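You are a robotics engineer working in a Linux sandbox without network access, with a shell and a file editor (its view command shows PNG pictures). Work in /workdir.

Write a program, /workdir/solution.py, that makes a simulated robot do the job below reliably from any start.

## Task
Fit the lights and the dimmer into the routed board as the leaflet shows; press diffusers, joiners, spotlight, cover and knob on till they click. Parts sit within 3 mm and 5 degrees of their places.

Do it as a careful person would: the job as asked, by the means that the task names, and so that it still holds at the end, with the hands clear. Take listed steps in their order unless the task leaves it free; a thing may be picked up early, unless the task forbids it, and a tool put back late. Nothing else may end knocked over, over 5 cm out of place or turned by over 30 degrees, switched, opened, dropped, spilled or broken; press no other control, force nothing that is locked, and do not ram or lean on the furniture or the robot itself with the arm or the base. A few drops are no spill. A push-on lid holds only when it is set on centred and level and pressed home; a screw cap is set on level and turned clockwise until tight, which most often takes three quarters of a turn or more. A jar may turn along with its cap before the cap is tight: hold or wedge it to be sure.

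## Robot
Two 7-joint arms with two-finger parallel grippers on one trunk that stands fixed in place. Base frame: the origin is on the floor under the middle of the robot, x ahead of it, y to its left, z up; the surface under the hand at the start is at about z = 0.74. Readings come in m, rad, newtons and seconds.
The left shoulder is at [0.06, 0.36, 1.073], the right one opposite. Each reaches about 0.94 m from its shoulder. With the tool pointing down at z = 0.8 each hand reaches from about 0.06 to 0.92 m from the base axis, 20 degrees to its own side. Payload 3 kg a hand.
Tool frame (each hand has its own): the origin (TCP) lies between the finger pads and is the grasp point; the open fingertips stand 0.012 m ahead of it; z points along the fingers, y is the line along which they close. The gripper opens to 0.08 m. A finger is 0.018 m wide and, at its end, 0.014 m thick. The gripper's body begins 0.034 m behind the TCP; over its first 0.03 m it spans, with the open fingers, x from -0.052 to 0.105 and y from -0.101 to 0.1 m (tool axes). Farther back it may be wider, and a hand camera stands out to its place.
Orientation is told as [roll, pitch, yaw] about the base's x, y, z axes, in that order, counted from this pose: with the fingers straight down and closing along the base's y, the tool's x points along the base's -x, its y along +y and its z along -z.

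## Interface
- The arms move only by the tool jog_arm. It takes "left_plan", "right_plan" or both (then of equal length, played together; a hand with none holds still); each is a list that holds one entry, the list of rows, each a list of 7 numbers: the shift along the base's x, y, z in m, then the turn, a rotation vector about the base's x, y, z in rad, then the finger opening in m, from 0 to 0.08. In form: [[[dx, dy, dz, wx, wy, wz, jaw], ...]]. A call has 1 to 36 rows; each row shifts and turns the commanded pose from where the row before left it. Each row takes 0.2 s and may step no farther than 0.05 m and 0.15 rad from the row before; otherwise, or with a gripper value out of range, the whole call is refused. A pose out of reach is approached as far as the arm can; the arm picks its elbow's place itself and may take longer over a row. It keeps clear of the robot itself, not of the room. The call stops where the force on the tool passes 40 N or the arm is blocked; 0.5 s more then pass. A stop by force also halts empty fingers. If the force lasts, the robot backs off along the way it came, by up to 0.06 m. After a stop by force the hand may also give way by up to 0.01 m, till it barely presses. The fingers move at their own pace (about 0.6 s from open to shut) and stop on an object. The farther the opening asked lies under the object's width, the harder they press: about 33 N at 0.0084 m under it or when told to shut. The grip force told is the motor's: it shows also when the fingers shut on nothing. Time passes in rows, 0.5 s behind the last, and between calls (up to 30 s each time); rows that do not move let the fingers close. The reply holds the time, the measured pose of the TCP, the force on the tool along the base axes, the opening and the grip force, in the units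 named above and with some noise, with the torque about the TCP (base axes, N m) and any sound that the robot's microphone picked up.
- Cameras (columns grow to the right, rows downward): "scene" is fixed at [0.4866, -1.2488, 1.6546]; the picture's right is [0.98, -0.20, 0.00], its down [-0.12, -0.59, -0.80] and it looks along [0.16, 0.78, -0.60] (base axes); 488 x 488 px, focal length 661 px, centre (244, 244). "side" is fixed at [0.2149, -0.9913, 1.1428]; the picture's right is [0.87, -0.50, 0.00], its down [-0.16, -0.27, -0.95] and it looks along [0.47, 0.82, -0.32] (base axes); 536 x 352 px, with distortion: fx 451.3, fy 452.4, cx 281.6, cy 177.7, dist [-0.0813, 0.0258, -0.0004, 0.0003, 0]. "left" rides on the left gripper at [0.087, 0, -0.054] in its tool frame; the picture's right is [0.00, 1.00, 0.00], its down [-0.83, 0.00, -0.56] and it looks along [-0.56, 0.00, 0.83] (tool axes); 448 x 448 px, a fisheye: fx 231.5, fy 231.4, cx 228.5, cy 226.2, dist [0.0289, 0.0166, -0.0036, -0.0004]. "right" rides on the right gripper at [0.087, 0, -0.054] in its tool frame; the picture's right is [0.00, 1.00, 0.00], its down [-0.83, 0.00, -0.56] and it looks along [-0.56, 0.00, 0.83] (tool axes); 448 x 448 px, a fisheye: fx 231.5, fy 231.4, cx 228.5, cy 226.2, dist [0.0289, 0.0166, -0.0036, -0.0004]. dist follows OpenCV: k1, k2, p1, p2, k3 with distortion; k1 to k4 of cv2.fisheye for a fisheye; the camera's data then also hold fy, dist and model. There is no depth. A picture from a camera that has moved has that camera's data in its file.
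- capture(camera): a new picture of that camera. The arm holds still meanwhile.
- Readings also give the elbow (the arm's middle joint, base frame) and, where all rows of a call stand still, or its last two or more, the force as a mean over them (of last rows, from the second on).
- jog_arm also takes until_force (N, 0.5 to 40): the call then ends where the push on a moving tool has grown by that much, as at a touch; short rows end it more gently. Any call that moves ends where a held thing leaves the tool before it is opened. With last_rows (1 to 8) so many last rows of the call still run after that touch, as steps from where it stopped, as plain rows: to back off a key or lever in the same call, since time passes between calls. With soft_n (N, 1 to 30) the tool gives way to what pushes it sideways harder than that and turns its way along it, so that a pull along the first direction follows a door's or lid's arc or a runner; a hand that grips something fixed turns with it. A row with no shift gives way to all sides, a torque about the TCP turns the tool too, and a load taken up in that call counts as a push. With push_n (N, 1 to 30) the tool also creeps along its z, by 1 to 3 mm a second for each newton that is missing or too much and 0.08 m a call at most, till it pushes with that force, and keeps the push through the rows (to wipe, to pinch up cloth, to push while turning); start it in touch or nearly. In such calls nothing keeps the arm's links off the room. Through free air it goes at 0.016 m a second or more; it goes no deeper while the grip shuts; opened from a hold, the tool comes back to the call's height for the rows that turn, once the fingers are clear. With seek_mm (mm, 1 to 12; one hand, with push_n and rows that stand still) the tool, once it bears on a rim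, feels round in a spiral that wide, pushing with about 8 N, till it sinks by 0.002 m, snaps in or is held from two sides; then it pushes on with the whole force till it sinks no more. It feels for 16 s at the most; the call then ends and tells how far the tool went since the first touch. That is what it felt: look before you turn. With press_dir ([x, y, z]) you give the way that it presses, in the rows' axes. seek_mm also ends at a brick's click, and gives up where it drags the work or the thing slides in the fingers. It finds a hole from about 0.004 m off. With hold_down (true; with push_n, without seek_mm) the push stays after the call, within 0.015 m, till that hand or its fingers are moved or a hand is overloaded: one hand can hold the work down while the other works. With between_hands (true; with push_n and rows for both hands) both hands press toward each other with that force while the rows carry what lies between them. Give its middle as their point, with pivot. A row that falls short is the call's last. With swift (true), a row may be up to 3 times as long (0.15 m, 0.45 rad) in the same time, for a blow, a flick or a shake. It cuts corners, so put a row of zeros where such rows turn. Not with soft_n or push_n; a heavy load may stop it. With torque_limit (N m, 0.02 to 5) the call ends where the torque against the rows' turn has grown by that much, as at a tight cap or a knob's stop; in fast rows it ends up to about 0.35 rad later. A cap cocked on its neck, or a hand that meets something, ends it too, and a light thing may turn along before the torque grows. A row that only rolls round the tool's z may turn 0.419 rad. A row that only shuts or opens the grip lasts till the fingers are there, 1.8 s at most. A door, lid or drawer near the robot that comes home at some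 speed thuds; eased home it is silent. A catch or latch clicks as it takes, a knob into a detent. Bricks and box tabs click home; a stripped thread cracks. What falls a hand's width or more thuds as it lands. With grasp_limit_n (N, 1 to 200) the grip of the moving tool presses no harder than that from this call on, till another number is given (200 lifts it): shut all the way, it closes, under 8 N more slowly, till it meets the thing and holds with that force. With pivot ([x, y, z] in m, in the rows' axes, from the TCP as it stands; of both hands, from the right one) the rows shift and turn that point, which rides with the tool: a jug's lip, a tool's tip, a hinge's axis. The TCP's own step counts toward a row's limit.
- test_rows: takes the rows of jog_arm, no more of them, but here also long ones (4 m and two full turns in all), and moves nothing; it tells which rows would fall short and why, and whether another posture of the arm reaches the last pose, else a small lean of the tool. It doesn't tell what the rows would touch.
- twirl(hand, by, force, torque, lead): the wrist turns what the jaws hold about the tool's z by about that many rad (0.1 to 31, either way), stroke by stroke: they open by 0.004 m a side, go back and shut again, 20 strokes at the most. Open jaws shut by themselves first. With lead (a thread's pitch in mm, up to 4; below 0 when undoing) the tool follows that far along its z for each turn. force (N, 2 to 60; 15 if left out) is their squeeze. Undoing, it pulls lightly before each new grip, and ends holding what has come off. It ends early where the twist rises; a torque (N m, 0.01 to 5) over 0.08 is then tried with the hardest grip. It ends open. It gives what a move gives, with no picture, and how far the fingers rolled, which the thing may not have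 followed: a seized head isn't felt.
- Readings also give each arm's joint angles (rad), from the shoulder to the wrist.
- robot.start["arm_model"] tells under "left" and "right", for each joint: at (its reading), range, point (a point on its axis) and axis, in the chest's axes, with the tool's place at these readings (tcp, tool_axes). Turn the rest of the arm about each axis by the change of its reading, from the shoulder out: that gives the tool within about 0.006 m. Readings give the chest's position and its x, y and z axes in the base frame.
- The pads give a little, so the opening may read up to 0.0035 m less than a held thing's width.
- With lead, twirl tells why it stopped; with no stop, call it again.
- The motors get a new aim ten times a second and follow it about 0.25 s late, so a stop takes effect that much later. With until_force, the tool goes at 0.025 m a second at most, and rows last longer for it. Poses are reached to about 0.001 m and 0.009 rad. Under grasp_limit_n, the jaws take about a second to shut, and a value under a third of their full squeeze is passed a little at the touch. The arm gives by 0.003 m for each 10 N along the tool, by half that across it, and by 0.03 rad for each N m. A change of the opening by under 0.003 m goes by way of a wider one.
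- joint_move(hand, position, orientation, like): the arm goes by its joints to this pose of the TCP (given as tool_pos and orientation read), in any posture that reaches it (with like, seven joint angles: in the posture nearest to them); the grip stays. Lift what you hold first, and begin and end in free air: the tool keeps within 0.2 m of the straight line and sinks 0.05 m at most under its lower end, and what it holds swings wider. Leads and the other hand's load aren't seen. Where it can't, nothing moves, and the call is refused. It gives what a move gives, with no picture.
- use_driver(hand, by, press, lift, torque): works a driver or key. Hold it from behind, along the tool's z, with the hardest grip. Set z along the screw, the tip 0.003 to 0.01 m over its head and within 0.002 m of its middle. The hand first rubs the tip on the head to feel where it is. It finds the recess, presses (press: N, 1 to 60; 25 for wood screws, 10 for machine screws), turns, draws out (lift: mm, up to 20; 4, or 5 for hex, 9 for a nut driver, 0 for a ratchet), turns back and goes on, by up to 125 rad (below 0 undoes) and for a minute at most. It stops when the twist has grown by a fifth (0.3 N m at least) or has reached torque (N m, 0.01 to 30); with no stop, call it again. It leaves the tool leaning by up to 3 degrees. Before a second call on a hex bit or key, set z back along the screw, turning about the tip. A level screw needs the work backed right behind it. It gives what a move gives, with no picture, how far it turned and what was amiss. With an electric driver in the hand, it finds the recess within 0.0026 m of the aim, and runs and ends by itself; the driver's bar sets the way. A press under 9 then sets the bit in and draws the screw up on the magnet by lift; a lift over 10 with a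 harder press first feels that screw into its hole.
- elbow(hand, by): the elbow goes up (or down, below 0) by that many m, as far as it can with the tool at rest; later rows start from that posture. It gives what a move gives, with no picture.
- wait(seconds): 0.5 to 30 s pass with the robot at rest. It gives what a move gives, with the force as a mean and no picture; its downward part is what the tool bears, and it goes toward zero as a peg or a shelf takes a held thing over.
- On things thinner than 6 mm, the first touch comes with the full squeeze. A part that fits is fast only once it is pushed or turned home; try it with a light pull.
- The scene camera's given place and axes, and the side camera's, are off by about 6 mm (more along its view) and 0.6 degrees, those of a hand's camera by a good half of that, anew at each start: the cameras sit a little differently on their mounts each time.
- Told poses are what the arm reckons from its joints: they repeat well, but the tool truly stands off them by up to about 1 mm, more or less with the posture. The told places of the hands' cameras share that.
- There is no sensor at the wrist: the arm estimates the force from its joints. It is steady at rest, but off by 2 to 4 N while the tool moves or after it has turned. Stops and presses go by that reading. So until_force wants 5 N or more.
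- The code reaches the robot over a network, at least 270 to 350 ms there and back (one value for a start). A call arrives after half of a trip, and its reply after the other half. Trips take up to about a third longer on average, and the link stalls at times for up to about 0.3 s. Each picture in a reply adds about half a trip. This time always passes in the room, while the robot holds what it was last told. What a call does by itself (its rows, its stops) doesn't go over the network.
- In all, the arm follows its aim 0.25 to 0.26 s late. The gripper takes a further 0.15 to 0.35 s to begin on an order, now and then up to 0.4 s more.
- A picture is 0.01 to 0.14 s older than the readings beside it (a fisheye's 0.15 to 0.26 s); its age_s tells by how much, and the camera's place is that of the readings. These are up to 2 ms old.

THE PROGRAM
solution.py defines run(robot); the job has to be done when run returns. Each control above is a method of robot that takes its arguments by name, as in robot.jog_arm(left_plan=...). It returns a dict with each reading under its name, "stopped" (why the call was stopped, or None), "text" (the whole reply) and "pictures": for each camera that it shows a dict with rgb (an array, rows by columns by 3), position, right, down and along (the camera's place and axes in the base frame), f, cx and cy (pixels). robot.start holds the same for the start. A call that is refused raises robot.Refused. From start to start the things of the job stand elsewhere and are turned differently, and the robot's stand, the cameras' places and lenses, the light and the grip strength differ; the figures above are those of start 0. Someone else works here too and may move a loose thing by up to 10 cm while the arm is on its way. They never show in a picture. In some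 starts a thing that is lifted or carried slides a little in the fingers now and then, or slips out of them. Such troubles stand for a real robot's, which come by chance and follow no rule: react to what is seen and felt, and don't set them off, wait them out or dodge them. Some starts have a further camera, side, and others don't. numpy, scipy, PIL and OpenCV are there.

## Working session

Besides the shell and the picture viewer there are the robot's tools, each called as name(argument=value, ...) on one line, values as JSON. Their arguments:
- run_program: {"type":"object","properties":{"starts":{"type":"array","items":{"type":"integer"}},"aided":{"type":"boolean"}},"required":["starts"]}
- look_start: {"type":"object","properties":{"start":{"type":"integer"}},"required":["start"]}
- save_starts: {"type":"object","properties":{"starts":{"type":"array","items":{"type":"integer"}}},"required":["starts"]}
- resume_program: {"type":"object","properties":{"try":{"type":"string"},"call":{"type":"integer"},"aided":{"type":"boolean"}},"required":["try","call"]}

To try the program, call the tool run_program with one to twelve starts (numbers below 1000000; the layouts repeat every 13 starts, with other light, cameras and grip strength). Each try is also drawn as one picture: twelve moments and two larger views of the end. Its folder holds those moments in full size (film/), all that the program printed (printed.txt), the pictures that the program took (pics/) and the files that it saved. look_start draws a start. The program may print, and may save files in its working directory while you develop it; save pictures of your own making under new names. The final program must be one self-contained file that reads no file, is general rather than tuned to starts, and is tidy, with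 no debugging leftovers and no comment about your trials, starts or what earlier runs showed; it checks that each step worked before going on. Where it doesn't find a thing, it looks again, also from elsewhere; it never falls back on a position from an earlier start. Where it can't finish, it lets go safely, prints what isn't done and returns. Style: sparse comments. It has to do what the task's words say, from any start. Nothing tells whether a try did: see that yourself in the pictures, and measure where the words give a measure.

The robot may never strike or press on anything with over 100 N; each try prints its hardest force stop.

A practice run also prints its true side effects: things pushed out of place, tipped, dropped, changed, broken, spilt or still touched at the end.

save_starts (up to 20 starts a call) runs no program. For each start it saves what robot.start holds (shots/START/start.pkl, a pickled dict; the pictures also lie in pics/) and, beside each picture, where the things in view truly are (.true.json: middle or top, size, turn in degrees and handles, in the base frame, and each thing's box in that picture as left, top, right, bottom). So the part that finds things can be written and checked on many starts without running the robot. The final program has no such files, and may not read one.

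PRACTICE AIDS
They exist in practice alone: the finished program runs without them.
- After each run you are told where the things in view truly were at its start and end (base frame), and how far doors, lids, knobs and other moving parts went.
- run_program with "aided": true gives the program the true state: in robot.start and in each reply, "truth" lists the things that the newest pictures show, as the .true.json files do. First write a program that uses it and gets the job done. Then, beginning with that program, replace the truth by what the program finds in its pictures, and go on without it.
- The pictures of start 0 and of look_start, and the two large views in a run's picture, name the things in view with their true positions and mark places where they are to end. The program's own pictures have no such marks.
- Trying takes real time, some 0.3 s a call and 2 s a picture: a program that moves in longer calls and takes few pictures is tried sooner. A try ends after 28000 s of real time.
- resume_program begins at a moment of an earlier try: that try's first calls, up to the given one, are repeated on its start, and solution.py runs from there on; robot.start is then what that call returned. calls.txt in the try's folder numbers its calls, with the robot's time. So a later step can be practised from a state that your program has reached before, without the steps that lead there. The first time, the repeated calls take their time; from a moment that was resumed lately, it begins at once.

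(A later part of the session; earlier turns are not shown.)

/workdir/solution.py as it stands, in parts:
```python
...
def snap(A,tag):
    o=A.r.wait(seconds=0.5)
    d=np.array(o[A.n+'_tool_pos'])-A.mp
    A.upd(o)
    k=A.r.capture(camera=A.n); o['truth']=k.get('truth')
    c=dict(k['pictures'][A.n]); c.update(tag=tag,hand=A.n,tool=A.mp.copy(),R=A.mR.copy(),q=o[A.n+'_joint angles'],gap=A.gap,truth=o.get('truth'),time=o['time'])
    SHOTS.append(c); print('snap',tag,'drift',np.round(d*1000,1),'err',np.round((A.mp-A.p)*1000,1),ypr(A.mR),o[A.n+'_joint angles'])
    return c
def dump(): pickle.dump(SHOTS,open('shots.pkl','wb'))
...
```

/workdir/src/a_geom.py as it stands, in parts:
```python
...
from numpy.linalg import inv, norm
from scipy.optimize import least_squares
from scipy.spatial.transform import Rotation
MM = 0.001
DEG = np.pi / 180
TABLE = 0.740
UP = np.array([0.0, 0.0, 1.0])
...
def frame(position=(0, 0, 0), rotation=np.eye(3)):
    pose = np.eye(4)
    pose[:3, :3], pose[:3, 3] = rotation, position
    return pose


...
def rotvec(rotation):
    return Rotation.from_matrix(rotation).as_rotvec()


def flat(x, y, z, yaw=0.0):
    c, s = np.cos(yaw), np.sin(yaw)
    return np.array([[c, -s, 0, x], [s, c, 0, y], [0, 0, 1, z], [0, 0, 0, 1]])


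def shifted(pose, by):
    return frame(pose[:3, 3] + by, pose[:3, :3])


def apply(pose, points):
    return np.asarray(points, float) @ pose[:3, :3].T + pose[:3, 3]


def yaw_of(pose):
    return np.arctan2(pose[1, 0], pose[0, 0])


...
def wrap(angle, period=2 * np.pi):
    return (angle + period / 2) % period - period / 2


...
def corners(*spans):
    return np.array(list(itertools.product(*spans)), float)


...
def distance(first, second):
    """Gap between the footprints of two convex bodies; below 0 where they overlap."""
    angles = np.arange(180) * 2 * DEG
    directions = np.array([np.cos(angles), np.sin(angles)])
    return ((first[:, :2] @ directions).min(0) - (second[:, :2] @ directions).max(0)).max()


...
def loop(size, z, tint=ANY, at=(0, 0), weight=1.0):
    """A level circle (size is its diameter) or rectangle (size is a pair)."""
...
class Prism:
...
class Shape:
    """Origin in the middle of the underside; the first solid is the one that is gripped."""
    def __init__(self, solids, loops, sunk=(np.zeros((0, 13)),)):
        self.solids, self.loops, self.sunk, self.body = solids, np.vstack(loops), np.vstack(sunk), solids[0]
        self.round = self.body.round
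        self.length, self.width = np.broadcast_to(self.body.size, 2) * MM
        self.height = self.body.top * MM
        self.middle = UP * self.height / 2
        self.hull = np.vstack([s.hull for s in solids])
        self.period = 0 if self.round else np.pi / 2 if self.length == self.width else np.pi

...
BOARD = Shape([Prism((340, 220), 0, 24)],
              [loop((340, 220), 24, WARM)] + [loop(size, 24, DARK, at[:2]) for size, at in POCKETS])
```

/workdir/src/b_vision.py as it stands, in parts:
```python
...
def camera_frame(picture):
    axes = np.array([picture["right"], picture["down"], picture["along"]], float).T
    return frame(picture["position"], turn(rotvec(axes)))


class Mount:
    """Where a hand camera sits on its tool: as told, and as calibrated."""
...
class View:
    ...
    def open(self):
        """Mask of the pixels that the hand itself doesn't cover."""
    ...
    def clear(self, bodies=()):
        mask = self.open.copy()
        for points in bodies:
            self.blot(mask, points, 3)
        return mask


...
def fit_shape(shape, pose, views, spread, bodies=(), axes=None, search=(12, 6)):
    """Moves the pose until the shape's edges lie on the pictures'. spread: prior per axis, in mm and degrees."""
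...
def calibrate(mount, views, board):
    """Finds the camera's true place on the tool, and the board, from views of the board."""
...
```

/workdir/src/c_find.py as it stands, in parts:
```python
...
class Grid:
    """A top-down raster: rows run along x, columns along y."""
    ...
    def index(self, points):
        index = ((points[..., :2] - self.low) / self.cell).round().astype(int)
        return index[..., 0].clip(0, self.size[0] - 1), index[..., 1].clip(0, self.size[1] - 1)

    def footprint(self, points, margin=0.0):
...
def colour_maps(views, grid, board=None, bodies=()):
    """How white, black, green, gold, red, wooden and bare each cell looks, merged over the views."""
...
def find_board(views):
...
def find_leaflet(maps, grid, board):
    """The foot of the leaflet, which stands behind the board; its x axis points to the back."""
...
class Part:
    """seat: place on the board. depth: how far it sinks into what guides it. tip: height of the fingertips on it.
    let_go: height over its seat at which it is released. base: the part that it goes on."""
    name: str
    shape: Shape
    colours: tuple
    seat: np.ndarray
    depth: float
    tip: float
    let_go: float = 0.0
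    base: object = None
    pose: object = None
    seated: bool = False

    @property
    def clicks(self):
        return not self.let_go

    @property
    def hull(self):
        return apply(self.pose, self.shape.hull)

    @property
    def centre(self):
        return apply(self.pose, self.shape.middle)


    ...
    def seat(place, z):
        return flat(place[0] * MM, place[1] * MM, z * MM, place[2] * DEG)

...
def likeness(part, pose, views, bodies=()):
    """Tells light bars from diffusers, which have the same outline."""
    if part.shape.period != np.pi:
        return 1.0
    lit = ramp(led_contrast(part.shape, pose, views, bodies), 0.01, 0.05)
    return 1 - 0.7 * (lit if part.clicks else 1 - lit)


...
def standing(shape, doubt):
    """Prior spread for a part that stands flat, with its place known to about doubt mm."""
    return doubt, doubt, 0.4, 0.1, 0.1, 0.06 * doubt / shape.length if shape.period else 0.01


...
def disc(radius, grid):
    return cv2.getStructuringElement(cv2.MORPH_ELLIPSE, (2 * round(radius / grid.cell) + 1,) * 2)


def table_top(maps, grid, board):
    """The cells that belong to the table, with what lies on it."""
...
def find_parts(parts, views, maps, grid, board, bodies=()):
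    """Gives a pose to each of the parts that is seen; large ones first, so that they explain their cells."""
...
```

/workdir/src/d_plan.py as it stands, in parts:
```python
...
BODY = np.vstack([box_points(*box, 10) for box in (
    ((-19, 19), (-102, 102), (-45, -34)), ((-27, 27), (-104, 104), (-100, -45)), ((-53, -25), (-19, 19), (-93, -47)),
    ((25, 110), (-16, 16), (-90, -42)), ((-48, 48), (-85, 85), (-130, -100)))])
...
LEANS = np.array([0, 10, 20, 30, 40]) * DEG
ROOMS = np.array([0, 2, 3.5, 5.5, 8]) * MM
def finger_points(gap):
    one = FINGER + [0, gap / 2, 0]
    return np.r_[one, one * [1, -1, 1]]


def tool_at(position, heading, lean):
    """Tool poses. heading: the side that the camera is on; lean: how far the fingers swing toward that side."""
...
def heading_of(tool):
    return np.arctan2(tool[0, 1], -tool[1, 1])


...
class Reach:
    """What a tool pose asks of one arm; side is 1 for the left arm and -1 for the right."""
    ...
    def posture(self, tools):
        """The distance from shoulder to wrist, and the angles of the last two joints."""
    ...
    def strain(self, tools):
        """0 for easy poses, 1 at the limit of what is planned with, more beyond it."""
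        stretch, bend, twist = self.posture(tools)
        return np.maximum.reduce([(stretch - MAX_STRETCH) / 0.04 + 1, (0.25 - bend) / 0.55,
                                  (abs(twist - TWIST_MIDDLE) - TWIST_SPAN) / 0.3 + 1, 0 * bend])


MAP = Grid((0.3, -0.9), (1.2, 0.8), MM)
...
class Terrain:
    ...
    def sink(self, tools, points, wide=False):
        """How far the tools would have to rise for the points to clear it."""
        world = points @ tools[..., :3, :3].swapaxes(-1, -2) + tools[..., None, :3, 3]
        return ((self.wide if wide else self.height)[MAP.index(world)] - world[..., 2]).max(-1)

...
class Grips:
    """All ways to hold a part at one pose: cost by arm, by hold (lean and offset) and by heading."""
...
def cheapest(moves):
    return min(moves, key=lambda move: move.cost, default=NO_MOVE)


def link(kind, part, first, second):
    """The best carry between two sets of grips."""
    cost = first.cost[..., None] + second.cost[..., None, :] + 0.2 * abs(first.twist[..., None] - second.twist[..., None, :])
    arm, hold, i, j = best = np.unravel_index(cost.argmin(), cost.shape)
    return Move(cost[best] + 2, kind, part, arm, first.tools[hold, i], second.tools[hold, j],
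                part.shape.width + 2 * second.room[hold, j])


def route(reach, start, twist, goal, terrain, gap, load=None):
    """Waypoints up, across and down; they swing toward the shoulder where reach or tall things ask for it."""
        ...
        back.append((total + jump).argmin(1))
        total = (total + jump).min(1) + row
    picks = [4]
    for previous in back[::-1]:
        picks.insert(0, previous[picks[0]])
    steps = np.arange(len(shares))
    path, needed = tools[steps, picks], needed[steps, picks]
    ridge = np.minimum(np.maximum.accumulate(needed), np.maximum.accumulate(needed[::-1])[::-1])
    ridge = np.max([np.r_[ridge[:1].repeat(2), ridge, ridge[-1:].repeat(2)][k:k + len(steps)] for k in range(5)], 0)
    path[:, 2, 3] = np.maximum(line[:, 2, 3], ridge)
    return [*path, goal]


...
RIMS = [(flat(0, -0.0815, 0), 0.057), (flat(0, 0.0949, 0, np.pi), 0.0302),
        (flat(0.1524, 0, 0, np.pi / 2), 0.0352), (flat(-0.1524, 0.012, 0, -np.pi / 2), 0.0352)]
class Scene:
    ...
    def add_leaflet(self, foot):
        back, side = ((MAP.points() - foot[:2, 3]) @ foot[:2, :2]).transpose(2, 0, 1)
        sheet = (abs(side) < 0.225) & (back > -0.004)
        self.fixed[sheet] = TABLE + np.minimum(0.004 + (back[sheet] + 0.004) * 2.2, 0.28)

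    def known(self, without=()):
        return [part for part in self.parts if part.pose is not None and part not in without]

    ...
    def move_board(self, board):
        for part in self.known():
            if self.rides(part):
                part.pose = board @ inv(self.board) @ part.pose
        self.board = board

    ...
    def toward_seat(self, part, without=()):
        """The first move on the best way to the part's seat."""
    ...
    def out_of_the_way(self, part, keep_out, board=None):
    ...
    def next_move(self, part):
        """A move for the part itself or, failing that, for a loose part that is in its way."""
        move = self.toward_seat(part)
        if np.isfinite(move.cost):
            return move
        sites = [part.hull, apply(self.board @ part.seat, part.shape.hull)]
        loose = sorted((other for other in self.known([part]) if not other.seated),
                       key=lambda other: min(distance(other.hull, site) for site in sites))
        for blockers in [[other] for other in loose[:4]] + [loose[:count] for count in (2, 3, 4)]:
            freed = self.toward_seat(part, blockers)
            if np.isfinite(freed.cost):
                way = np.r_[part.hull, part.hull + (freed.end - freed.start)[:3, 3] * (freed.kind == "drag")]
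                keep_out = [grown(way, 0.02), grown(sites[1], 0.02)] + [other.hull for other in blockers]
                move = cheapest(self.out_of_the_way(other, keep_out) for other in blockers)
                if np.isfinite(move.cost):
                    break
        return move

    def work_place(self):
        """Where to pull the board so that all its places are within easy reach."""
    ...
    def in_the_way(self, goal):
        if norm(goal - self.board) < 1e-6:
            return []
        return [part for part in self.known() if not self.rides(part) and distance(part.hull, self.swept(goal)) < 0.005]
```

View /workdir/v/a.png

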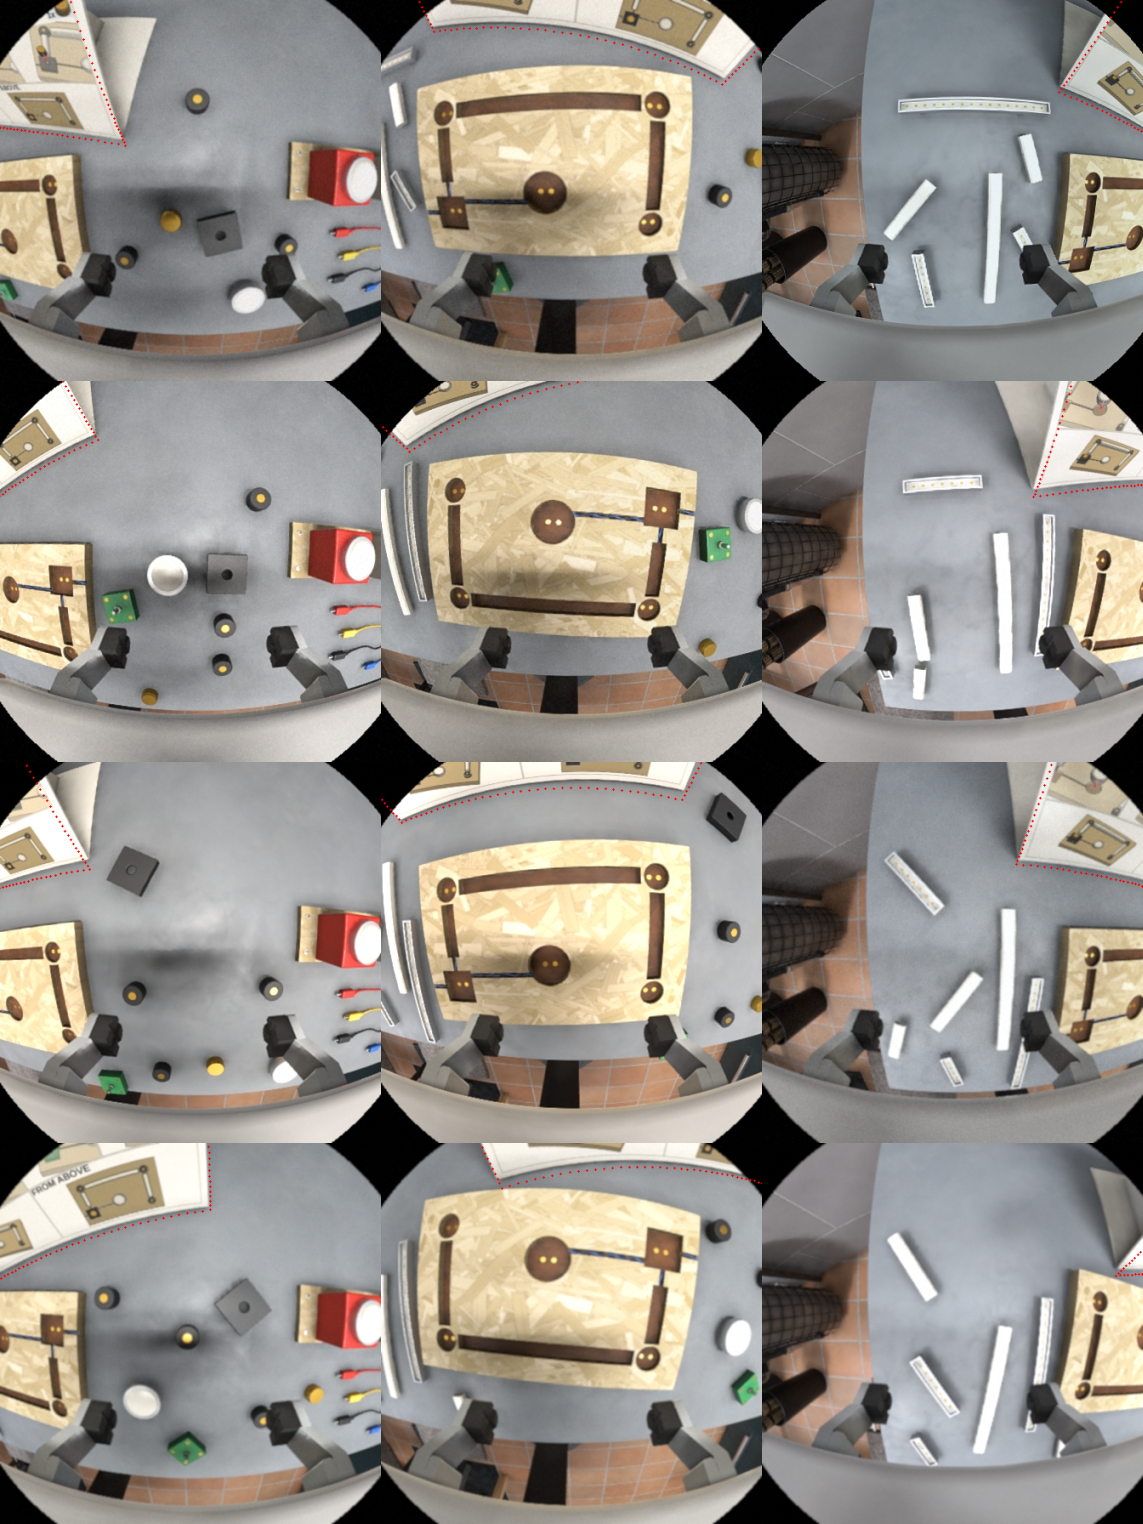

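```bash
cd /workdir; python - <<'EOF'
p='/workdir/src/d_plan.py'; s=open(p).read()
s=s.replace("abs(side) < 0.225","abs(side) < 0.215")
s=s.replace('''    ridge = np.max([np.r_[ridge[:1].repeat(2), ridge, ridge[-1:].repeat(2)][k:k + len(steps)] for k in range(5)], 0)
    path[:, 2, 3] = np.maximum(line[:, 2, 3], ridge)
    return [*path, goal]''','''    path[:, 2, 3] = np.maximum(line[:, 2, 3], maximum_filter1d(ridge, 9))
    return [path[0], *path[:-1:2], path[-1], path[-1], goal]''')
s=s.replace('''        move = self.toward_seat(part)
        if np.isfinite(move.cost):
            return move
''','''        twins = [other for other in self.known() if other.shape is part.shape and not other.seated]
        moves = {}
        for twin in twins:
            part.pose, twin.pose = twin.pose, part.pose
            moves[twin] = self.toward_seat(part)
            part.pose, twin.pose = twin.pose, part.pose
        twin = min(twins, key=lambda other: moves[other].cost)
        part.pose, twin.pose, move = twin.pose, part.pose, moves[twin]
        if np.isfinite(move.cost):
            return move
''')
open(p,'w').write(s)
p='/workdir/src/a_geom.py'; s=open(p).read()
s=s.replace("from scipy.optimize","from scipy.ndimage import maximum_filter1d\nfrom scipy.optimize")
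open(p,'w').write(s)
EOF
python t7.py 0 19 21
cat > src/e_arm.py <<'EOF'


# ---------------------------------------------------------------- driving an arm

class Arm:
    def __init__(self, robot, name):
        start = robot.start
        self.robot, self.name, self.side = robot, name, 1 if name == "left" else -1
        shoulder = np.array(start["arm_model"][name]["point"][0]) @ start["chest axes"] + start["chest position"]
        self.reach = Reach(shoulder, self.side)
        self.heard = []
        self.read(start)
        self.aim, self.jaw, self.parked = self.tool, 0.08, False
        self.mount = Mount(inv(self.tool) @ camera_frame(start["pictures"][name]))

    def read(self, reply):
        rotation = Rotation.from_euler("xyz", reply[f"{self.name}_orientation"]).as_matrix() @ np.diag([-1, 1, -1])
        self.tool = frame(reply[f"{self.name}_tool_pos"], rotation)
        self.gap, self.force = reply[f"{self.name}_finger_gap"], np.array(reply[f"{self.name}_ft_force"])
        self.joints = reply[f"{self.name}_joint angles"]
        self.heard += [line for line in reply["text"].splitlines() if line.startswith("heard")]
        log_reply(self, reply)  # DEV

    def follow(self, poses, jaw=None, speed=0.15, rest=0, **options):
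        """Moves through the poses and then stands still for some rows; False if the call was stopped."""
        self.jaw = float(np.clip(self.jaw if jaw is None else jaw, 0, 0.08))
        rows = []
        for before, after in zip([self.aim, *poses], poses):
            step = np.r_[after[:3, 3] - before[:3, 3], rotvec(after[:3, :3] @ before[:3, :3].T)]
            count = int(max(norm(step[:3]) / (speed * 0.2), norm(step[3:]) / 0.145)) + 1
            rows += [[*(step / count).tolist(), self.jaw]] * count
        rows += [[0.0] * 6 + [self.jaw]] * rest
        self.parked = False
        for first in range(0, len(rows), 36):
            reply = self.robot.jog_arm(**{f"{self.name}_plan": [rows[first:first + 36]]}, **options)
            self.read(reply)
            if reply["stopped"]:
                self.aim = self.tool
                return False
        self.aim = poses[-1] if len(poses) else self.aim
        return True

    def grip(self, jaw):
        self.follow([], jaw, rest=1)

    def miss(self, pose):
        return norm(pose[:3, 3] - self.tool[:3, 3]), norm(rotvec(pose[:3, :3] @ self.tool[:3, :3].T))

    def settle(self, pose, tries=3):
        """In free air: goes to the pose by what the joints read, which is finer than the arm aims."""
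        for _ in range(tries):
            shift, angle = self.miss(pose)
            if shift < 0.2 * MM and angle < 0.002:
                break
            self.aim = self.tool
            if not self.follow([pose], speed=0.06, rest=1):
                return False
        self.aim = pose
        return True

    def rise(self, height):
        return self.follow([shifted(self.aim, UP * (self.tool[2, 3] + height - self.aim[2, 3]))], speed=0.06)

    def look(self):
        self.picture = self.robot.capture(camera=self.name)
        return log_view(self, View(self.picture["pictures"][self.name], self.mount, self.gap))  # DEV
        return View(self.robot.capture(camera=self.name)["pictures"][self.name], self.mount, self.gap)
EOF
cat > src/f_job.py <<'EOF'


# ---------------------------------------------------------------- the job

# x, distance to the arm's side of the board, z, heading (left arm) and lean
SURVEY = [(0.68, 0.33, 0.94, 180, 0), (0.73, 0.04, 0.92, 180, 0), (0.73, 0.06, 0.88, 90, 5),
          (0.72, 0.03, 0.90, 0, 20), (0.66, 0.28, 0.92, 0, 15), (0.80, 0.33, 0.92, 0, 25)]
OVERVIEW = Grid((0.45, -0.75), (1.1, 0.65), 0.002)
HOVER = 0.04


def levelled(pose, z):
    return flat(*pose[:2, 3], z, yaw_of(pose))


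class Job:
    def __init__(self, robot):
        self.robot = robot
        self.arms = [Arm(robot, "left"), Arm(robot, "right")]
        self.scene = Scene([arm.reach for arm in self.arms])
        self.open = np.ones(OVERVIEW.size, np.float32)

    # moving about

    def travel(self, arm, goal, jaw=None, part=None, hold=None):
        """Takes the hand, and the part that it holds, over everything to the goal."""
        for other in self.arms:
            if other is not arm and not other.parked:
                self.park(other)
        return self.fly(arm, goal, jaw, part, hold)

    def fly(self, arm, goal, jaw=None, part=None, hold=None):
        load = apply(hold, part.shape.skin) if part else None
        path = route(arm.reach, arm.aim, arm.joints[6], goal, self.scene.terrain([part]), max(arm.gap, jaw or 0), load)
        if not arm.follow(path, jaw, rest=1):
            return False
        if arm.miss(goal) > (0.004, 0):
            print("fell short", arm.name, arm.miss(goal), arm.joints)  # DEV
            arm.aim = arm.tool
            return False
        return True

    def park(self, arm):
        self.fly(arm, tool_at((0.5, 0.45 * arm.side, 1.0), np.pi, 0))
        arm.parked = True

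    # looking

    def survey(self):
        """Finds the board, calibrates both hand cameras on it and maps the table."""
        scene = self.scene
        views = [View(self.robot.start["pictures"][arm.name], arm.mount, arm.gap) for arm in self.arms]
        board = find_board(views)
        for arm, y in zip(self.arms * 2, (0.02, -0.05, 0.2, -0.25)):
            if board is None:
                self.travel(arm, tool_at((0.72, y, 0.94), np.pi, 0))
                board = find_board([arm.look()])
        if board is None:
            return False
        views = []
        for arm in self.arms:
            own = []
            for x, aside, z, heading, lean in SURVEY:
                self.travel(arm, tool_at((x, board[1, 3] + aside * arm.side, z), heading * DEG * arm.side, lean * DEG))
                own.append(arm.look())
            board = calibrate(arm.mount, own, board)
            if board is None:
                return False
            views += own
        scene.board = levelled(board, TABLE)
        maps = colour_maps(views, OVERVIEW, scene.board)
        table, cells = table_top(maps, OVERVIEW, scene.board), OVERVIEW.index(MAP.points())
        red = cv2.morphologyEx((maps["red"] > 0.5).astype(np.uint8), cv2.MORPH_OPEN, disc(0.012, OVERVIEW))
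        scene.fixed[cv2.dilate(red, disc(0.015, OVERVIEW))[cells] > 0] = TABLE + 0.11
        leaflet = find_leaflet(maps, OVERVIEW, scene.board)
        scene.add_leaflet(flat(scene.board[0, 3] + 0.16, scene.board[1, 3], TABLE) if leaflet is None else leaflet)
        scene.table = table[cells]
        self.open = cv2.dilate(table.astype(np.uint8), disc(0.02, OVERVIEW)) * (scene.fixed < TABLE + 0.001)[MAP.index(OVERVIEW.points())]
        maps["open"] *= self.open * ~OVERVIEW.footprint(apply(scene.board, BOARD.hull), 0.004)
        find_parts(scene.parts, views, maps, OVERVIEW, scene.board)
        return True

    def confirm(self, part, views, doubt=3):
        """Refines a loose part's place, or forgets it if the views show that it isn't there."""
        bodies = self.scene.bodies([part])
        fit = fit_shape(part.shape, part.pose, views, standing(part.shape, doubt), bodies)
        quality = fit.support * likeness(part, fit.pose, views, bodies)
        log_fit("confirm", part, fit, quality)  # DEV
        if fit.seen > 0.35:
            part.last, part.pose = part.centre, levelled(fit.pose, part.pose[2, 3]) if quality > 0.36 else None

    def vantage(self, point, height, arms):
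        """The easiest arm and tool pose from which a hand camera looks down at the point."""
        tools = tool_at(point, *corners(np.arange(24) * 15 * DEG, LEANS).T)
        sight = tools[:, :3, :3] @ [-0.33, 0, 0.944]
        tools[:, :3, 3] -= sight * height + tools[:, :3, :3] @ arms[0].mount.told[:3, 3]
        terrain = self.scene.terrain()
        blocked = np.maximum(terrain.sink(tools, BODY, True), terrain.sink(tools, finger_points(0.08), True)) > -0.01
        costs = [3 * arm.reach.strain(tools) ** 4 + 10 * sight[:, 2] + 100 * blocked + 0.5 * arm.parked
                 + 0.1 * abs(arm.reach.posture(tools)[2] - arm.joints[6]) for arm in arms]
        arm, best = np.unravel_index(np.argmin(costs), np.shape(costs))
        return arms[arm], tools[best]

    def look_at(self, point, height=0.22):
        arm, tool = self.vantage(point, height, self.arms)
        self.travel(arm, tool, 0.08)
        return arm.look()

    def search(self, part):
        """Looks for a part, first where it was last, then all over the table."""
        scene, views = self.scene, []
        points = corners((0.64, 0.82), scene.board[1, 3] + np.array([-0.45, -0.28, 0, 0.24, 0.38]), (TABLE,))
        last = points[8 if part.shape.period == np.pi else 1] if part.last is None else part.last
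        for point in [last, *sorted(points, key=lambda point: norm(point - last))]:
            views = views[-3:] + [self.look_at(np.r_[point[:2], TABLE])]
            for other in scene.known():
                if not other.seated and norm(other.centre - point) < 0.15:
                    self.confirm(other, views[-1:])
            bodies = scene.bodies()
            maps = colour_maps(views, OVERVIEW, scene.board, bodies)
            maps["open"] *= self.open
            find_parts([other for other in scene.parts if other.pose is None], views, maps, OVERVIEW, scene.board, bodies)
            if part.pose is not None:
                return True
        return False

    def board_in(self, view, doubt, bodies=()):
        """The board as this view shows it, with the small errors of the arm's reckoning in it."""
        scene = self.scene
        fit = fit_shape(BOARD, scene.board, [view], (doubt, doubt, 0.6, 0.25, 0.25, 0.4 * doubt),
                        [*scene.bodies(), *bodies], search=(12, 6) if doubt > 2 else (6,))
        log_fit("board", None, fit, fit.support)  # DEV
        if fit.support < 0.45:
            return None
        scene.move_board(levelled(fit.pose, TABLE))
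        return fit.pose

    # handling

    def approach(self, arm, move):
        """Goes over the part and has a close look; gives the move's start pose for where the part truly is."""
        part, before = move.part, move.part.pose
        if not self.travel(arm, shifted(move.start, UP * HOVER), part.shape.width + 0.02):
            return None
        view = arm.look()
        for other in self.scene.known():
            if not other.seated and distance(other.hull, apply(before, part.shape.hull)) < 0.035:
                self.confirm(other, [view])
        if part.pose is None or norm(part.pose[:3, 3] - before[:3, 3]) > 0.008:
            return None
        return part.pose @ inv(before) @ move.start

    def pick(self, arm, move):
        """Grips the part and gives its pose in the tool frame."""
        part, tool = move.part, self.approach(arm, move)
        if tool is None:
            return None
        room = self.scene.terrain([part]).room(tool[None], part.shape.width)[0]
        if room < ROOMS[1]:
            return None
        arm.follow([shifted(tool, UP * 0.025)], part.shape.width + 2 * max(room - 0.0015, 0.0015), rest=3)
        if arm.follow([tool], speed=0.025, until_force=10):
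            arm.settle(tool, 1)
            opening = arm.jaw
            arm.grip(0)
            if -0.004 < arm.gap - part.shape.width < 0.002:
                view = arm.look()
                fit = fit_shape(part.shape, part.pose, [view], standing(part.shape, 1), self.scene.bodies([part]), search=(6,))
                log_fit("gripped", part, fit, fit.support)  # DEV
                pose = levelled(fit.pose, part.pose[2, 3]) if fit.support > 0.4 else part.pose
                return inv(view.tool) @ pose
            arm.grip(opening)
        arm.rise(HOVER)
        part.last, part.pose = part.centre, None
        return None

    def holds(self, arm, part):
        if abs(arm.gap - part.shape.width) < 0.005:
            return True
        print("lost", part.name, arm.gap, arm.tool[:3, 3])  # DEV
        part.last, part.pose = arm.tool[:3, 3], None
        return False

    def in_hand(self, part, hold, view):
        """The part's pose in the tool frame; between flat pads it can only slide along them and pitch."""
        axes = flat(0, 0, 0, heading_of(view.tool))
        same = fit_shape(part.shape, view.tool @ hold, [view], (0.3, 0.15, 0.15, 0.1, 0.3, 0.15), axes=axes, search=())
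        slid = fit_shape(part.shape, view.tool @ hold, [view], (4, 0.2, 4, 0.1, 6, 0.2), axes=axes, search=(20, 8, 4))
        log_hand(part, view, hold, same, slid)  # DEV
        return inv(view.tool) @ (slid if slid.support > same.support + 0.04 else same).pose

    def aligned(self, part, hold, tool, place):
        """The tool pose, turned as little as possible, that puts the held part at the place."""
        now = tool @ hold
        change = yaw_of(now) - yaw_of(place)
        change -= wrap(change, part.shape.period) if part.shape.period else 0
        return place @ flat(0, 0, 0, change) @ inv(hold)

    def release(self, arm, part, gap):
        arm.grip(max(gap - 0.003, part.shape.width + 0.003))
        arm.rise(HOVER)

    def carry(self, move):
        arm, part = self.arms[move.arm], move.part
        hold = self.pick(arm, move)
        if hold is None:
            return
        place = move.end @ inv(move.start) @ move.source
        above = part.depth - part.let_go + 0.012 if move.kind == "fit" else 0.012
        part.last, part.pose = part.centre, None
        for _ in range(3):
            if self.travel(arm, shifted(move.end, UP * above), None, part, hold) or not self.holds(arm, part):
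                break
        if not self.holds(arm, part):
            return
        if move.kind == "fit":
            self.insert(arm, part, hold, move.end_gap)
        else:
            self.set_down(arm, part, hold, place, move.end_gap)

    def set_down(self, arm, part, hold, place, gap):
        hold = self.in_hand(part, hold, arm.look())
        tool = self.aligned(part, hold, arm.tool, place)
        arm.follow([shifted(tool, UP * 0.01), shifted(tool, UP * 0.0005)], speed=0.025, until_force=8)
        part.pose = levelled(arm.tool @ hold, place[2, 3])
        self.release(arm, part, gap)
        self.confirm(part, [arm.look()])

    def insert(self, arm, part, hold, gap):
        scene = self.scene
        for _ in range(3):
            view = arm.look()
            hold = self.in_hand(part, hold, view)
            board = self.board_in(view, 1.5, [apply(view.tool @ hold, solid.hull) for solid in part.shape.solids])
            tool = self.aligned(part, hold, arm.tool, (scene.board if board is None else board) @ part.seat)
            sideways, angle = norm((tool - arm.tool)[:2, 3]), arm.miss(tool)[1]
            arm.settle(shifted(tool, UP * (part.depth + 0.005)))
            if sideways < 0.0025 and angle < 1.5 * DEG:
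                break
        for x, y in PECKS:
            aim = shifted(tool, flat(0, 0, 0, heading_of(tool))[:3, :3] @ [x * MM, y * MM, 0])
            arm.settle(shifted(aim, UP * (part.depth + 0.002)))
            free = arm.force[2]
            arm.follow([shifted(aim, UP * (part.depth - 0.0035))], speed=0.012, rest=2)
            log_step("peck %.1f %.1f" % (x, y), arm, aim, free)  # DEV
            if arm.tool[2, 3] - aim[2, 3] < part.depth - 0.0022:
                break
            arm.follow([shifted(aim, UP * (part.depth + 0.002))], speed=0.03)
        arm.heard.clear()
        if part.clicks:
            for below in np.arange(0, 0.016, 0.002):
                arm.follow([shifted(aim, -UP * below)], speed=0.015, rest=2)
                log_step("press", arm, aim, free)  # DEV
                if arm.heard or arm.force[2] - free > 18:
                    break
            arm.follow([shifted(aim, UP * (arm.tool[2, 3] - aim[2, 3] - 0.0005))], speed=0.03)
        else:
            arm.follow([shifted(aim, UP * part.let_go)], speed=0.015)
        self.release(arm, part, gap)
        part.pose, part.seated = scene.board @ part.seat, True
        view = arm.look()
        board = self.board_in(view, 1.5)
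        board = scene.board if board is None else board
        fit = fit_shape(part.shape, board @ part.seat, [view], (0.6, 0.6, 3, 0.5, 3, 0.6), scene.bodies([part, part.base]), search=(10, 5))
        log_seat(part, fit, board)  # DEV
        if not part.clicks:
            fit = fit_shape(part.shape, board @ part.seat, [view], (0.6, 0.6, 0.1, 0.1, 0.1, 0.6), scene.bodies([part]), search=(5,))
            log_seat(part, fit, board)  # DEV
            for other in scene.parts:
                if other.base is part:
                    other.seat = levelled(inv(board) @ fit.pose, other.seat[2, 3])

    def drag(self, move):
        arm, part = self.arms[move.arm], move.part
        tool = self.approach(arm, move)
        if tool is None:
            return
        arm.follow([shifted(tool, UP * 0.008)], move.end_gap, rest=4)
        free, shift = arm.force[2], (move.end - move.start)[:3, 3]
        for below in np.arange(0.002, 0.016, 0.002):
            arm.follow([shifted(tool, -UP * below)], speed=0.02, rest=2)
            log_step("drag", arm, tool, free)  # DEV
            if arm.force[2] - free > 4:
                break
        start = arm.tool
        arm.follow([shifted(arm.aim, shift)], speed=0.05, rest=2)
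        log_step("dragged", arm, shifted(tool, shift), free)  # DEV
        part.pose = shifted(part.pose, (arm.tool - start)[:3, 3] * [1, 1, 0])
        arm.rise(HOVER)
        arm.grip(0.08)
        self.confirm(part, [arm.look()], 6)

    def perform(self, move):
        log_move(self, move)  # DEV
        move.source = move.part.pose
        (self.drag if move.kind == "drag" else self.carry)(move)

    def fit(self, part):
        for _ in range(10):
            if part.pose is None and not self.search(part):
                return False
            move = self.scene.next_move(part)
            if not np.isfinite(move.cost):
                return False
            self.perform(move)
            if part.seated:
                return True
        return False

    # the board

    def pull_board(self, goal):
        """Pinches the near rim of the board and slides it to the goal."""
        scene = self.scene
        place, width = min(RIMS, key=lambda rim: (scene.board @ rim[0])[0, 3])
        rim = Part("rim", Shape([Prism((20, width / MM), 0, 24)], [loop(20, 0)]), (), place, 0, 0.0165)
        rim.shape.period = np.pi
        terrain = scene.terrain()
        here = Grips(rim, scene.board @ place, scene.reaches, None)
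        move = link("pull", rim, here, Grips(rim, goal @ place, scene.reaches, None))
        arm = self.arms[move.arm]
        end = goal @ inv(scene.board) @ move.start
        self.travel(arm, shifted(move.start, UP * HOVER), width + 0.006)
        before = scene.board
        self.board_in(arm.look(), 3)
        tool = scene.board @ inv(before) @ move.start
        arm.settle(shifted(tool, UP * 0.015), 2)
        if arm.follow([tool], speed=0.025, until_force=10):
            arm.grip(0)
            print("rim gap", arm.gap, width)  # DEV
            start = arm.tool
            arm.follow([end], speed=0.05, rest=1)
            log_step("pulled", arm, end, 0)  # DEV
            scene.move_board(levelled(arm.tool @ inv(start) @ scene.board, TABLE))
            arm.grip(width + 0.005)
        arm.rise(HOVER)
        self.board_in(arm.look(), 4)

    def bring_board(self):
        scene = self.scene
        goal = scene.work_place()
        print("board", scene.board[:2, 3], "to", goal[:2, 3])  # DEV
        for _ in range(10):
            blockers = scene.in_the_way(goal)
            if not blockers:
                break
            move = cheapest(scene.out_of_the_way(part, [apply(goal, BOARD.hull)], goal) for part in blockers)
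            if not np.isfinite(move.cost):
                return
            self.perform(move)
            if move.part.pose is None:
                self.search(move.part)
        if norm(goal[:2, 3] - scene.board[:2, 3]) > 0.01:
            self.pull_board(goal)

    def return_board(self, home):
        """Pushes the board back with both fingertips on its near edge."""
        scene = self.scene
        if norm(home[:2, 3] - scene.board[:2, 3]) < 0.015:
            return
        yaw = wrap(yaw_of(scene.board), np.pi / 2)
        ahead = flat(0, 0, 0, yaw)[:3, 0]
        back = (apply(scene.board, BOARD.hull) - scene.board[:3, 3]) @ ahead
        shift = home[:3, 3] - scene.board[:3, 3]
        tool = tool_at(scene.board[:3, 3] + ahead * (back.min() - 0.011) + UP * 0.02, yaw + np.pi, 0)
        arm = min(self.arms, key=lambda arm: arm.reach.strain(shifted(tool, shift)) + 0.01 * arm.parked)
        self.travel(arm, shifted(tool, UP * HOVER - ahead * 0.008), 0.08)
        if arm.follow([shifted(tool, -ahead * 0.008)], speed=0.025, until_force=10):
            start = arm.tool
            arm.follow([tool, shifted(tool, shift)], speed=0.04, until_force=20)
            log_step("pushed", arm, shifted(tool, shift), 0)  # DEV
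            scene.move_board(shifted(scene.board, (arm.tool - start)[:3, 3] * [1, 1, 0] - ahead * 0.01))
            arm.follow([shifted(arm.aim, -ahead * 0.008)])
        arm.rise(HOVER + 0.02)

    def work(self):
        if not self.survey():
            return
        log_survey(self)  # DEV
        home = self.scene.board
        for part in self.scene.parts:
            if part.pose is None:
                self.search(part)
        self.bring_board()
        for part in self.scene.parts:
            if not self.fit(part):
                print("not fitted:", part.name)
        self.return_board(home)
        for arm in self.arms:
            self.park(arm)


PECKS = [(0, 0), (0.9, 0), (-0.9, 0), (0, 0.8), (0, -0.8), (1.8, 0), (-1.8, 0)]


def run(robot):
    try:  # DEV
        Job(robot).work()  # DEV
    finally:  # DEV
        log_dump()  # DEV
EOF
cat > src/z_dev.py <<'EOF'


import pickle, sys
np.set_printoptions(suppress=True, precision=2, linewidth=200)
LOG = dict(views=[], hand=[], t=0, truth=None)
def P(*a): print("%6.1f" % LOG["t"], *a)
def log_reply(arm, reply):
    LOG["t"] = reply["time"]
    extra = [l[:160] for l in reply["text"].split("\n") if l and not l.startswith(("left", "right", "time", "chest", "stops so far"))]
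    if reply["stopped"] or extra: P("   [%s] %s %s" % (arm.name, reply["stopped"] or "", extra), arm.tool[:3, 3].round(3).tolist(), "F", arm.force)
def log_view(arm, view):
    pic = dict(arm.picture["pictures"][arm.name]); pic["rgb"] = cv2.imencode(".png", np.asarray(pic["rgb"], np.uint8))[1]
    LOG["truth"] = arm.picture.get("truth")
    view.index = len(LOG["views"])
    LOG["views"].append(dict(pic=pic, hand=arm.name, gap=arm.gap, told=arm.mount.told, true=arm.mount.true, truth=LOG["truth"], t=LOG["t"]))
    return view
def vs_truth(name, pose):
    ts = [t for t in LOG["truth"] or [] if t["name"].endswith(name)]
    if not ts: return ""
    t = min(ts, key=lambda t: norm(pose[:2, 3] - t["centre"][:2]))
    return "truth d %s z %.3f tilt %s" % (((pose[:2, 3] - t["centre"][:2]) * 1e3).round(1), t["foot_top_z"][0], t["tilt"])
def log_fit(tag, part, fit, q):
    name = part.name if part else "board"
    P("  v%d %s %s q %.2f seen %.2f at %s yaw %.1f" % (len(LOG["views"]) - 1, tag, name, q, fit.seen, fit.pose[:3, 3].round(4).tolist(), yaw_of(fit.pose) / DEG), vs_truth(name, fit.pose))
def rel(a, b, axes):
    R = axes[:3, :3]
    return np.r_[(b[:3, 3] - a[:3, 3]) @ R * 1e3, rotvec(b[:3, :3] @ a[:3, :3].T) @ R / DEG].round(1)
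def log_hand(part, view, hold, same, slid):
    axes = flat(0, 0, 0, heading_of(view.tool)); p = view.tool @ hold
    LOG["hand"].append((view.index, part.name, hold))
    P("  v%d hand same %.2f %s slid %.2f %s" % (view.index, same.support, rel(p, same.pose, axes), slid.support, rel(p, slid.pose, axes)), vs_truth(part.name, p))
def log_step(tag, arm, aim, free):
    P("   ", tag, "off", rel(aim, arm.tool, flat(0, 0, 0, heading_of(aim))), "Fz %.1f" % (arm.force[2] - free), arm.force, "gap %.4f" % arm.gap)
def log_seat(part, fit, board):
    P("  seat", part.name, "q %.2f" % fit.support, rel(board @ part.seat, fit.pose, board @ part.seat), vs_truth(part.name, fit.pose))
def log_move(job, m):
    f = lambda t: "(%.3f %.3f h%.0f)" % (t[0, 3], t[1, 3], heading_of(t) / DEG); r = job.arms[m.arm].reach
    P("== %s %s %s c%.1f lean %.0f %s>%s strain %.2f %.2f" % (m.kind, m.part.name, "LR"[m.arm], m.cost, np.arccos(-m.start[2, 2]) / DEG, f(m.start), f(m.end), r.strain(m.start), r.strain(m.end)))
def log_survey(job):
    print(); P("survey", [p.name for p in job.scene.parts if p.pose is None])
def log_dump(): pickle.dump(LOG, open("log.pkl", "wb"))
EOF
python - <<'EOF'
p='/workdir/src/a_geom.py'; s=open(p).read()
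s=s.replace('''        self.period = 0 if''','''        self.skin = np.vstack([loop(s.size, z)[:, :3] for s in solids for z in (s.bottom, s.top)])
        self.period = 0 if''')
open(p,'w').write(s)
p='/workdir/src/c_find.py'; s=open(p).read()
s=s.replace('''    pose: object = None
    seated''','''    pose: object = None
    last: object = None
    seated''')
open(p,'w').write(s)
EOF
cat > build.py <<'EOF'
import glob,sys
final=len(sys.argv)>1
s=''.join(open(f).read() for f in sorted(glob.glob('/workdir/src/*.py')) if not(final and 'z_dev' in f))
if final: s=''.join(l for l in s.splitlines(True) if '# DEV' not in l)
compile(s,'solution.py','exec'); open('/workdir/solution.py','w').write(s); print(len(s.splitlines()),'lines')
EOF
python build.py
```

```text
== layout 6 board [ 0.76 -0.05] -90 pull 0.130 ['dimmer module'] 1.1s
   set down dimmer module R c4.4 l20 (0.60 0.04 h-167)>(0.63 -0.29 h 150) st 0.00 0.00
   set down short diffuser L c4.6 l30 (0.86 0.17 h  16)>(0.84 0.11 h  -0) st 0.06 0.00 0.5s
   drag long light bar L c7.9 l40 (0.93 0.25 h  -7)>(0.85 0.36 h  -7) st 0.88 0.69 0.1s
  FAIL joiner
== layout 8 board [ 0.76 -0.05] 86 pull 0.085 [] 1.2s
   drag medium light bar L c6.6 l40 (0.93 0.30 h  11)>(0.82 0.31 h  11) st 0.69 0.73 0.2s
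   drag joiner R c7.0 l40 (0.92 -0.42 h  -7)>(0.88 -0.37 h  -7) st 0.36 0.52 0.1s
1572 lines
```

run_program(starts=[11], aided=true)

```text
start 11: the program ran to its end; ended at 846 s after 504 calls; force stops 0; side effects: none; picture: runs/012_start11/film.png
truly, at the start (base frame, m): routed board middle [0.776, -0.033, 0.752], turned -91.0 degrees; long light bar middle [0.72, 0.182, 0.748], turned 8.0 degrees; medium light bar middle [0.907, 0.225, 0.748], turned 12.0 degrees; short light bar middle [0.921, 0.381, 0.748], turned 177.0 degrees; dimmer module middle [0.621, -0.109, 0.759], turned 92.0 degrees; long diffuser middle [0.808, 0.301, 0.748], turned -167.0 degrees; medium diffuser middle [0.678, 0.414, 0.748], turned -27.0 degrees; short diffuser middle [0.637, 0.271, 0.748], turned -29.0 degrees; round joiner middle [0.89, -0.34, 0.751], turned 102.0 degrees; round joiner middle [0.606, -0.436, 0.751], turned -51.0 degrees; round joiner middle [0.719, -0.266, 0.751], turned -95.0 degrees; round spotlight middle [0.806, -0.255, 0.751], turned -86.0 degrees; dimmer cover middle [0.808, -0.349, 0.747], turned 25.0 degrees; dimmer knob middle [0.655, -0.355, 0.749], turned 119.0 degrees
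truly, at the end (base frame, m): routed board middle [0.773, -0.032, 0.752], turned -90.0 degrees; long light bar middle [0.843, -0.033, 0.762], turned -90.0 degrees; medium light bar middle [0.772, -0.157, 0.762], turned -1.0 degrees; short light bar middle [0.792, 0.093, 0.762], turned 180.0 degrees; dimmer module middle [0.718, 0.093, 0.773], turned 90.0 degrees; long diffuser middle [0.843, -0.033, 0.773], turned 90.0 degrees; medium diffuser middle [0.772, -0.157, 0.773], turned 180.0 degrees; short diffuser middle [0.792, 0.093, 0.773], turned 0.0 degrees; round joiner middle [0.703, -0.157, 0.765], turned 106.0 degrees; round joiner middle [0.843, -0.158, 0.765], turned -22.0 degrees; round joiner middle [0.844, 0.092, 0.765], turned -65.0 degrees; round spotlight middle [0.744, -0.032, 0.765], turned -57.0 degrees; dimmer cover middle [0.718, 0.093, 0.772], turned 89.0 degrees; dimmer knob middle [0.718, 0.093, 0.789], turned 163.0 degrees; black plug middle [0.658, -0.595, 0.747], turned 90.0 degrees; yellow plug middle [0.704, -0.605, 0.747], turned 90.0 degrees
 0.4] z 0.740 tilt 0
 742.6   seat dimmer module q 0.75 [-0.   0.2  0.6  0.3  0.  -0.1] truth d [-0.   0.1] z 0.754 tilt 0
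 742.6   seat dimmer module q 0.73 [-0.  -0.4  0.   0.   0.  -0.1] truth d [-0.6  0.1] z 0.754 tilt 0
 742.6 == fit dimmer cover R c2.1 lean 10 (0.808 -0.349 h-65)>(0.591 0.093 h-1) strain 0.00 0.00
 749.6   v69 confirm dimmer cover q 0.82 seen 1.00 at [0.8081, -0.3479, 0.7406] yaw 25.4 truth d [0.1 1.1] z 0.740 tilt 0
 757.1   v70 gripped dimmer cover q 0.81 seen 0.77 at [0.8083, -0.3481, 0.7407] yaw 25.3 truth d [-0.7  0.9] z 0.740 tilt 0
 763.9   v71 hand same 0.72 [-0.3  0.   0.2  0.  -0.  -0. ] slid 0.78 [ 0.3 -0.   0.9  0.  -0.5  0. ] truth d [-0.4  0.5] z 0.786 tilt 0
 763.9   v71 board board q 0.94 seen 0.07 at [0.6459, -0.0329, 0.74] yaw -90.7 truth d [-1.1  0.1] z 0.740 tilt 0
 773.8     peck 0.0 0.0 off [-0.5  0.3  6.6  0.1 -0.2 -0.2] Fz 0.4 [ 0.2 -0.8  0.3] gap 0.0525
 775.6    [right]  ['heard: snap'] [0.591, 0.093, 0.781] F [ 0.4 -3.2  3.4]
 775.6     press off [ 0.  -0.4  1.   0.1 -0.4 -0.2] Fz 3.5 [ 0.4 -3.2  3.4] gap 0.0525
 780.2   v72 board board q 0.90 seen 0.11 at [0.6461, -0.0324, 0.74] yaw -90.6 truth d [-0.9  0.6] z 0.740 tilt 0
 780.2   seat dimmer cover q 0.82 [-0.4  0.5  0.9  0.5  0.1 -0.1] truth d [-0.3  0.6] z 0.764 tilt 0
 780.2 == fit dimmer knob R c2.0 lean 20 (0.655 -0.355 h90)>(0.591 0.093 h134) strain 0.00 0.00
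 791.0   v73 confirm dimmer knob q 0.60 seen 1.00 at [0.6556, -0.3556, 0.7399] yaw 0.0 truth d [ 0.6 -0.6] z 0.740 tilt 0
 798.0   v74 gripped dimmer knob q 0.61 seen 0.53 at [0.6552, -0.3559, 0.74] yaw 0.0 truth d [ 0.2 -0.9] z 0.740 tilt 0
 804.5   v75 hand same 0.75 [ 0.  0.  0.  0. -0.  0.] slid 0.93 [ 1.2 -0.   1.3  0.  -1.3  0. ] truth d [1.4 0.1] z 0.804 tilt 0
 804.5   v75 board board q 0.73 seen 0.14 at [0.6471, -0.0325, 0.74] yaw -90.6 truth d [0.1 0.5] z 0.740 tilt 0
 814.2     peck 0.0 0.0 off [-0.2 -0.   8.3 -0.1  0.2 -0. ] Fz 1.9 [-0.9  1.2  1.1] gap 0.0270
 816.1     press off [ 0.1 -0.   1.4 -0.1  0.2 -0. ] Fz 3.3 [-0.1  0.7  2.5] gap 0.0270
 817.6    [right]  ['heard: snap'] [0.592, 0.092, 0.797] F [-1.4  1.   5.1]
 817.6     press off [ 0.1  0.1  0.6 -0.1  0.1 -0. ] Fz 5.9 [-1.4  1.   5.1] gap 0.0270
 821.6   v76 board board q 0.77 seen 0.15 at [0.6469, -0.0326, 0.74] yaw -90.7 truth d [-0.1  0.4] z 0.740 tilt 0
 821.6   seat dimmer knob q 0.00 [0. 0. 0. 0. 0. 0.] truth d [0. 0.] z 0.780 tilt 0
 834.8     pushed off [0.2 0.1 0.2 0.2 0.  0.3] Fz 0.1 [-4.8 -0.1  0.1] gap 0.0800
```

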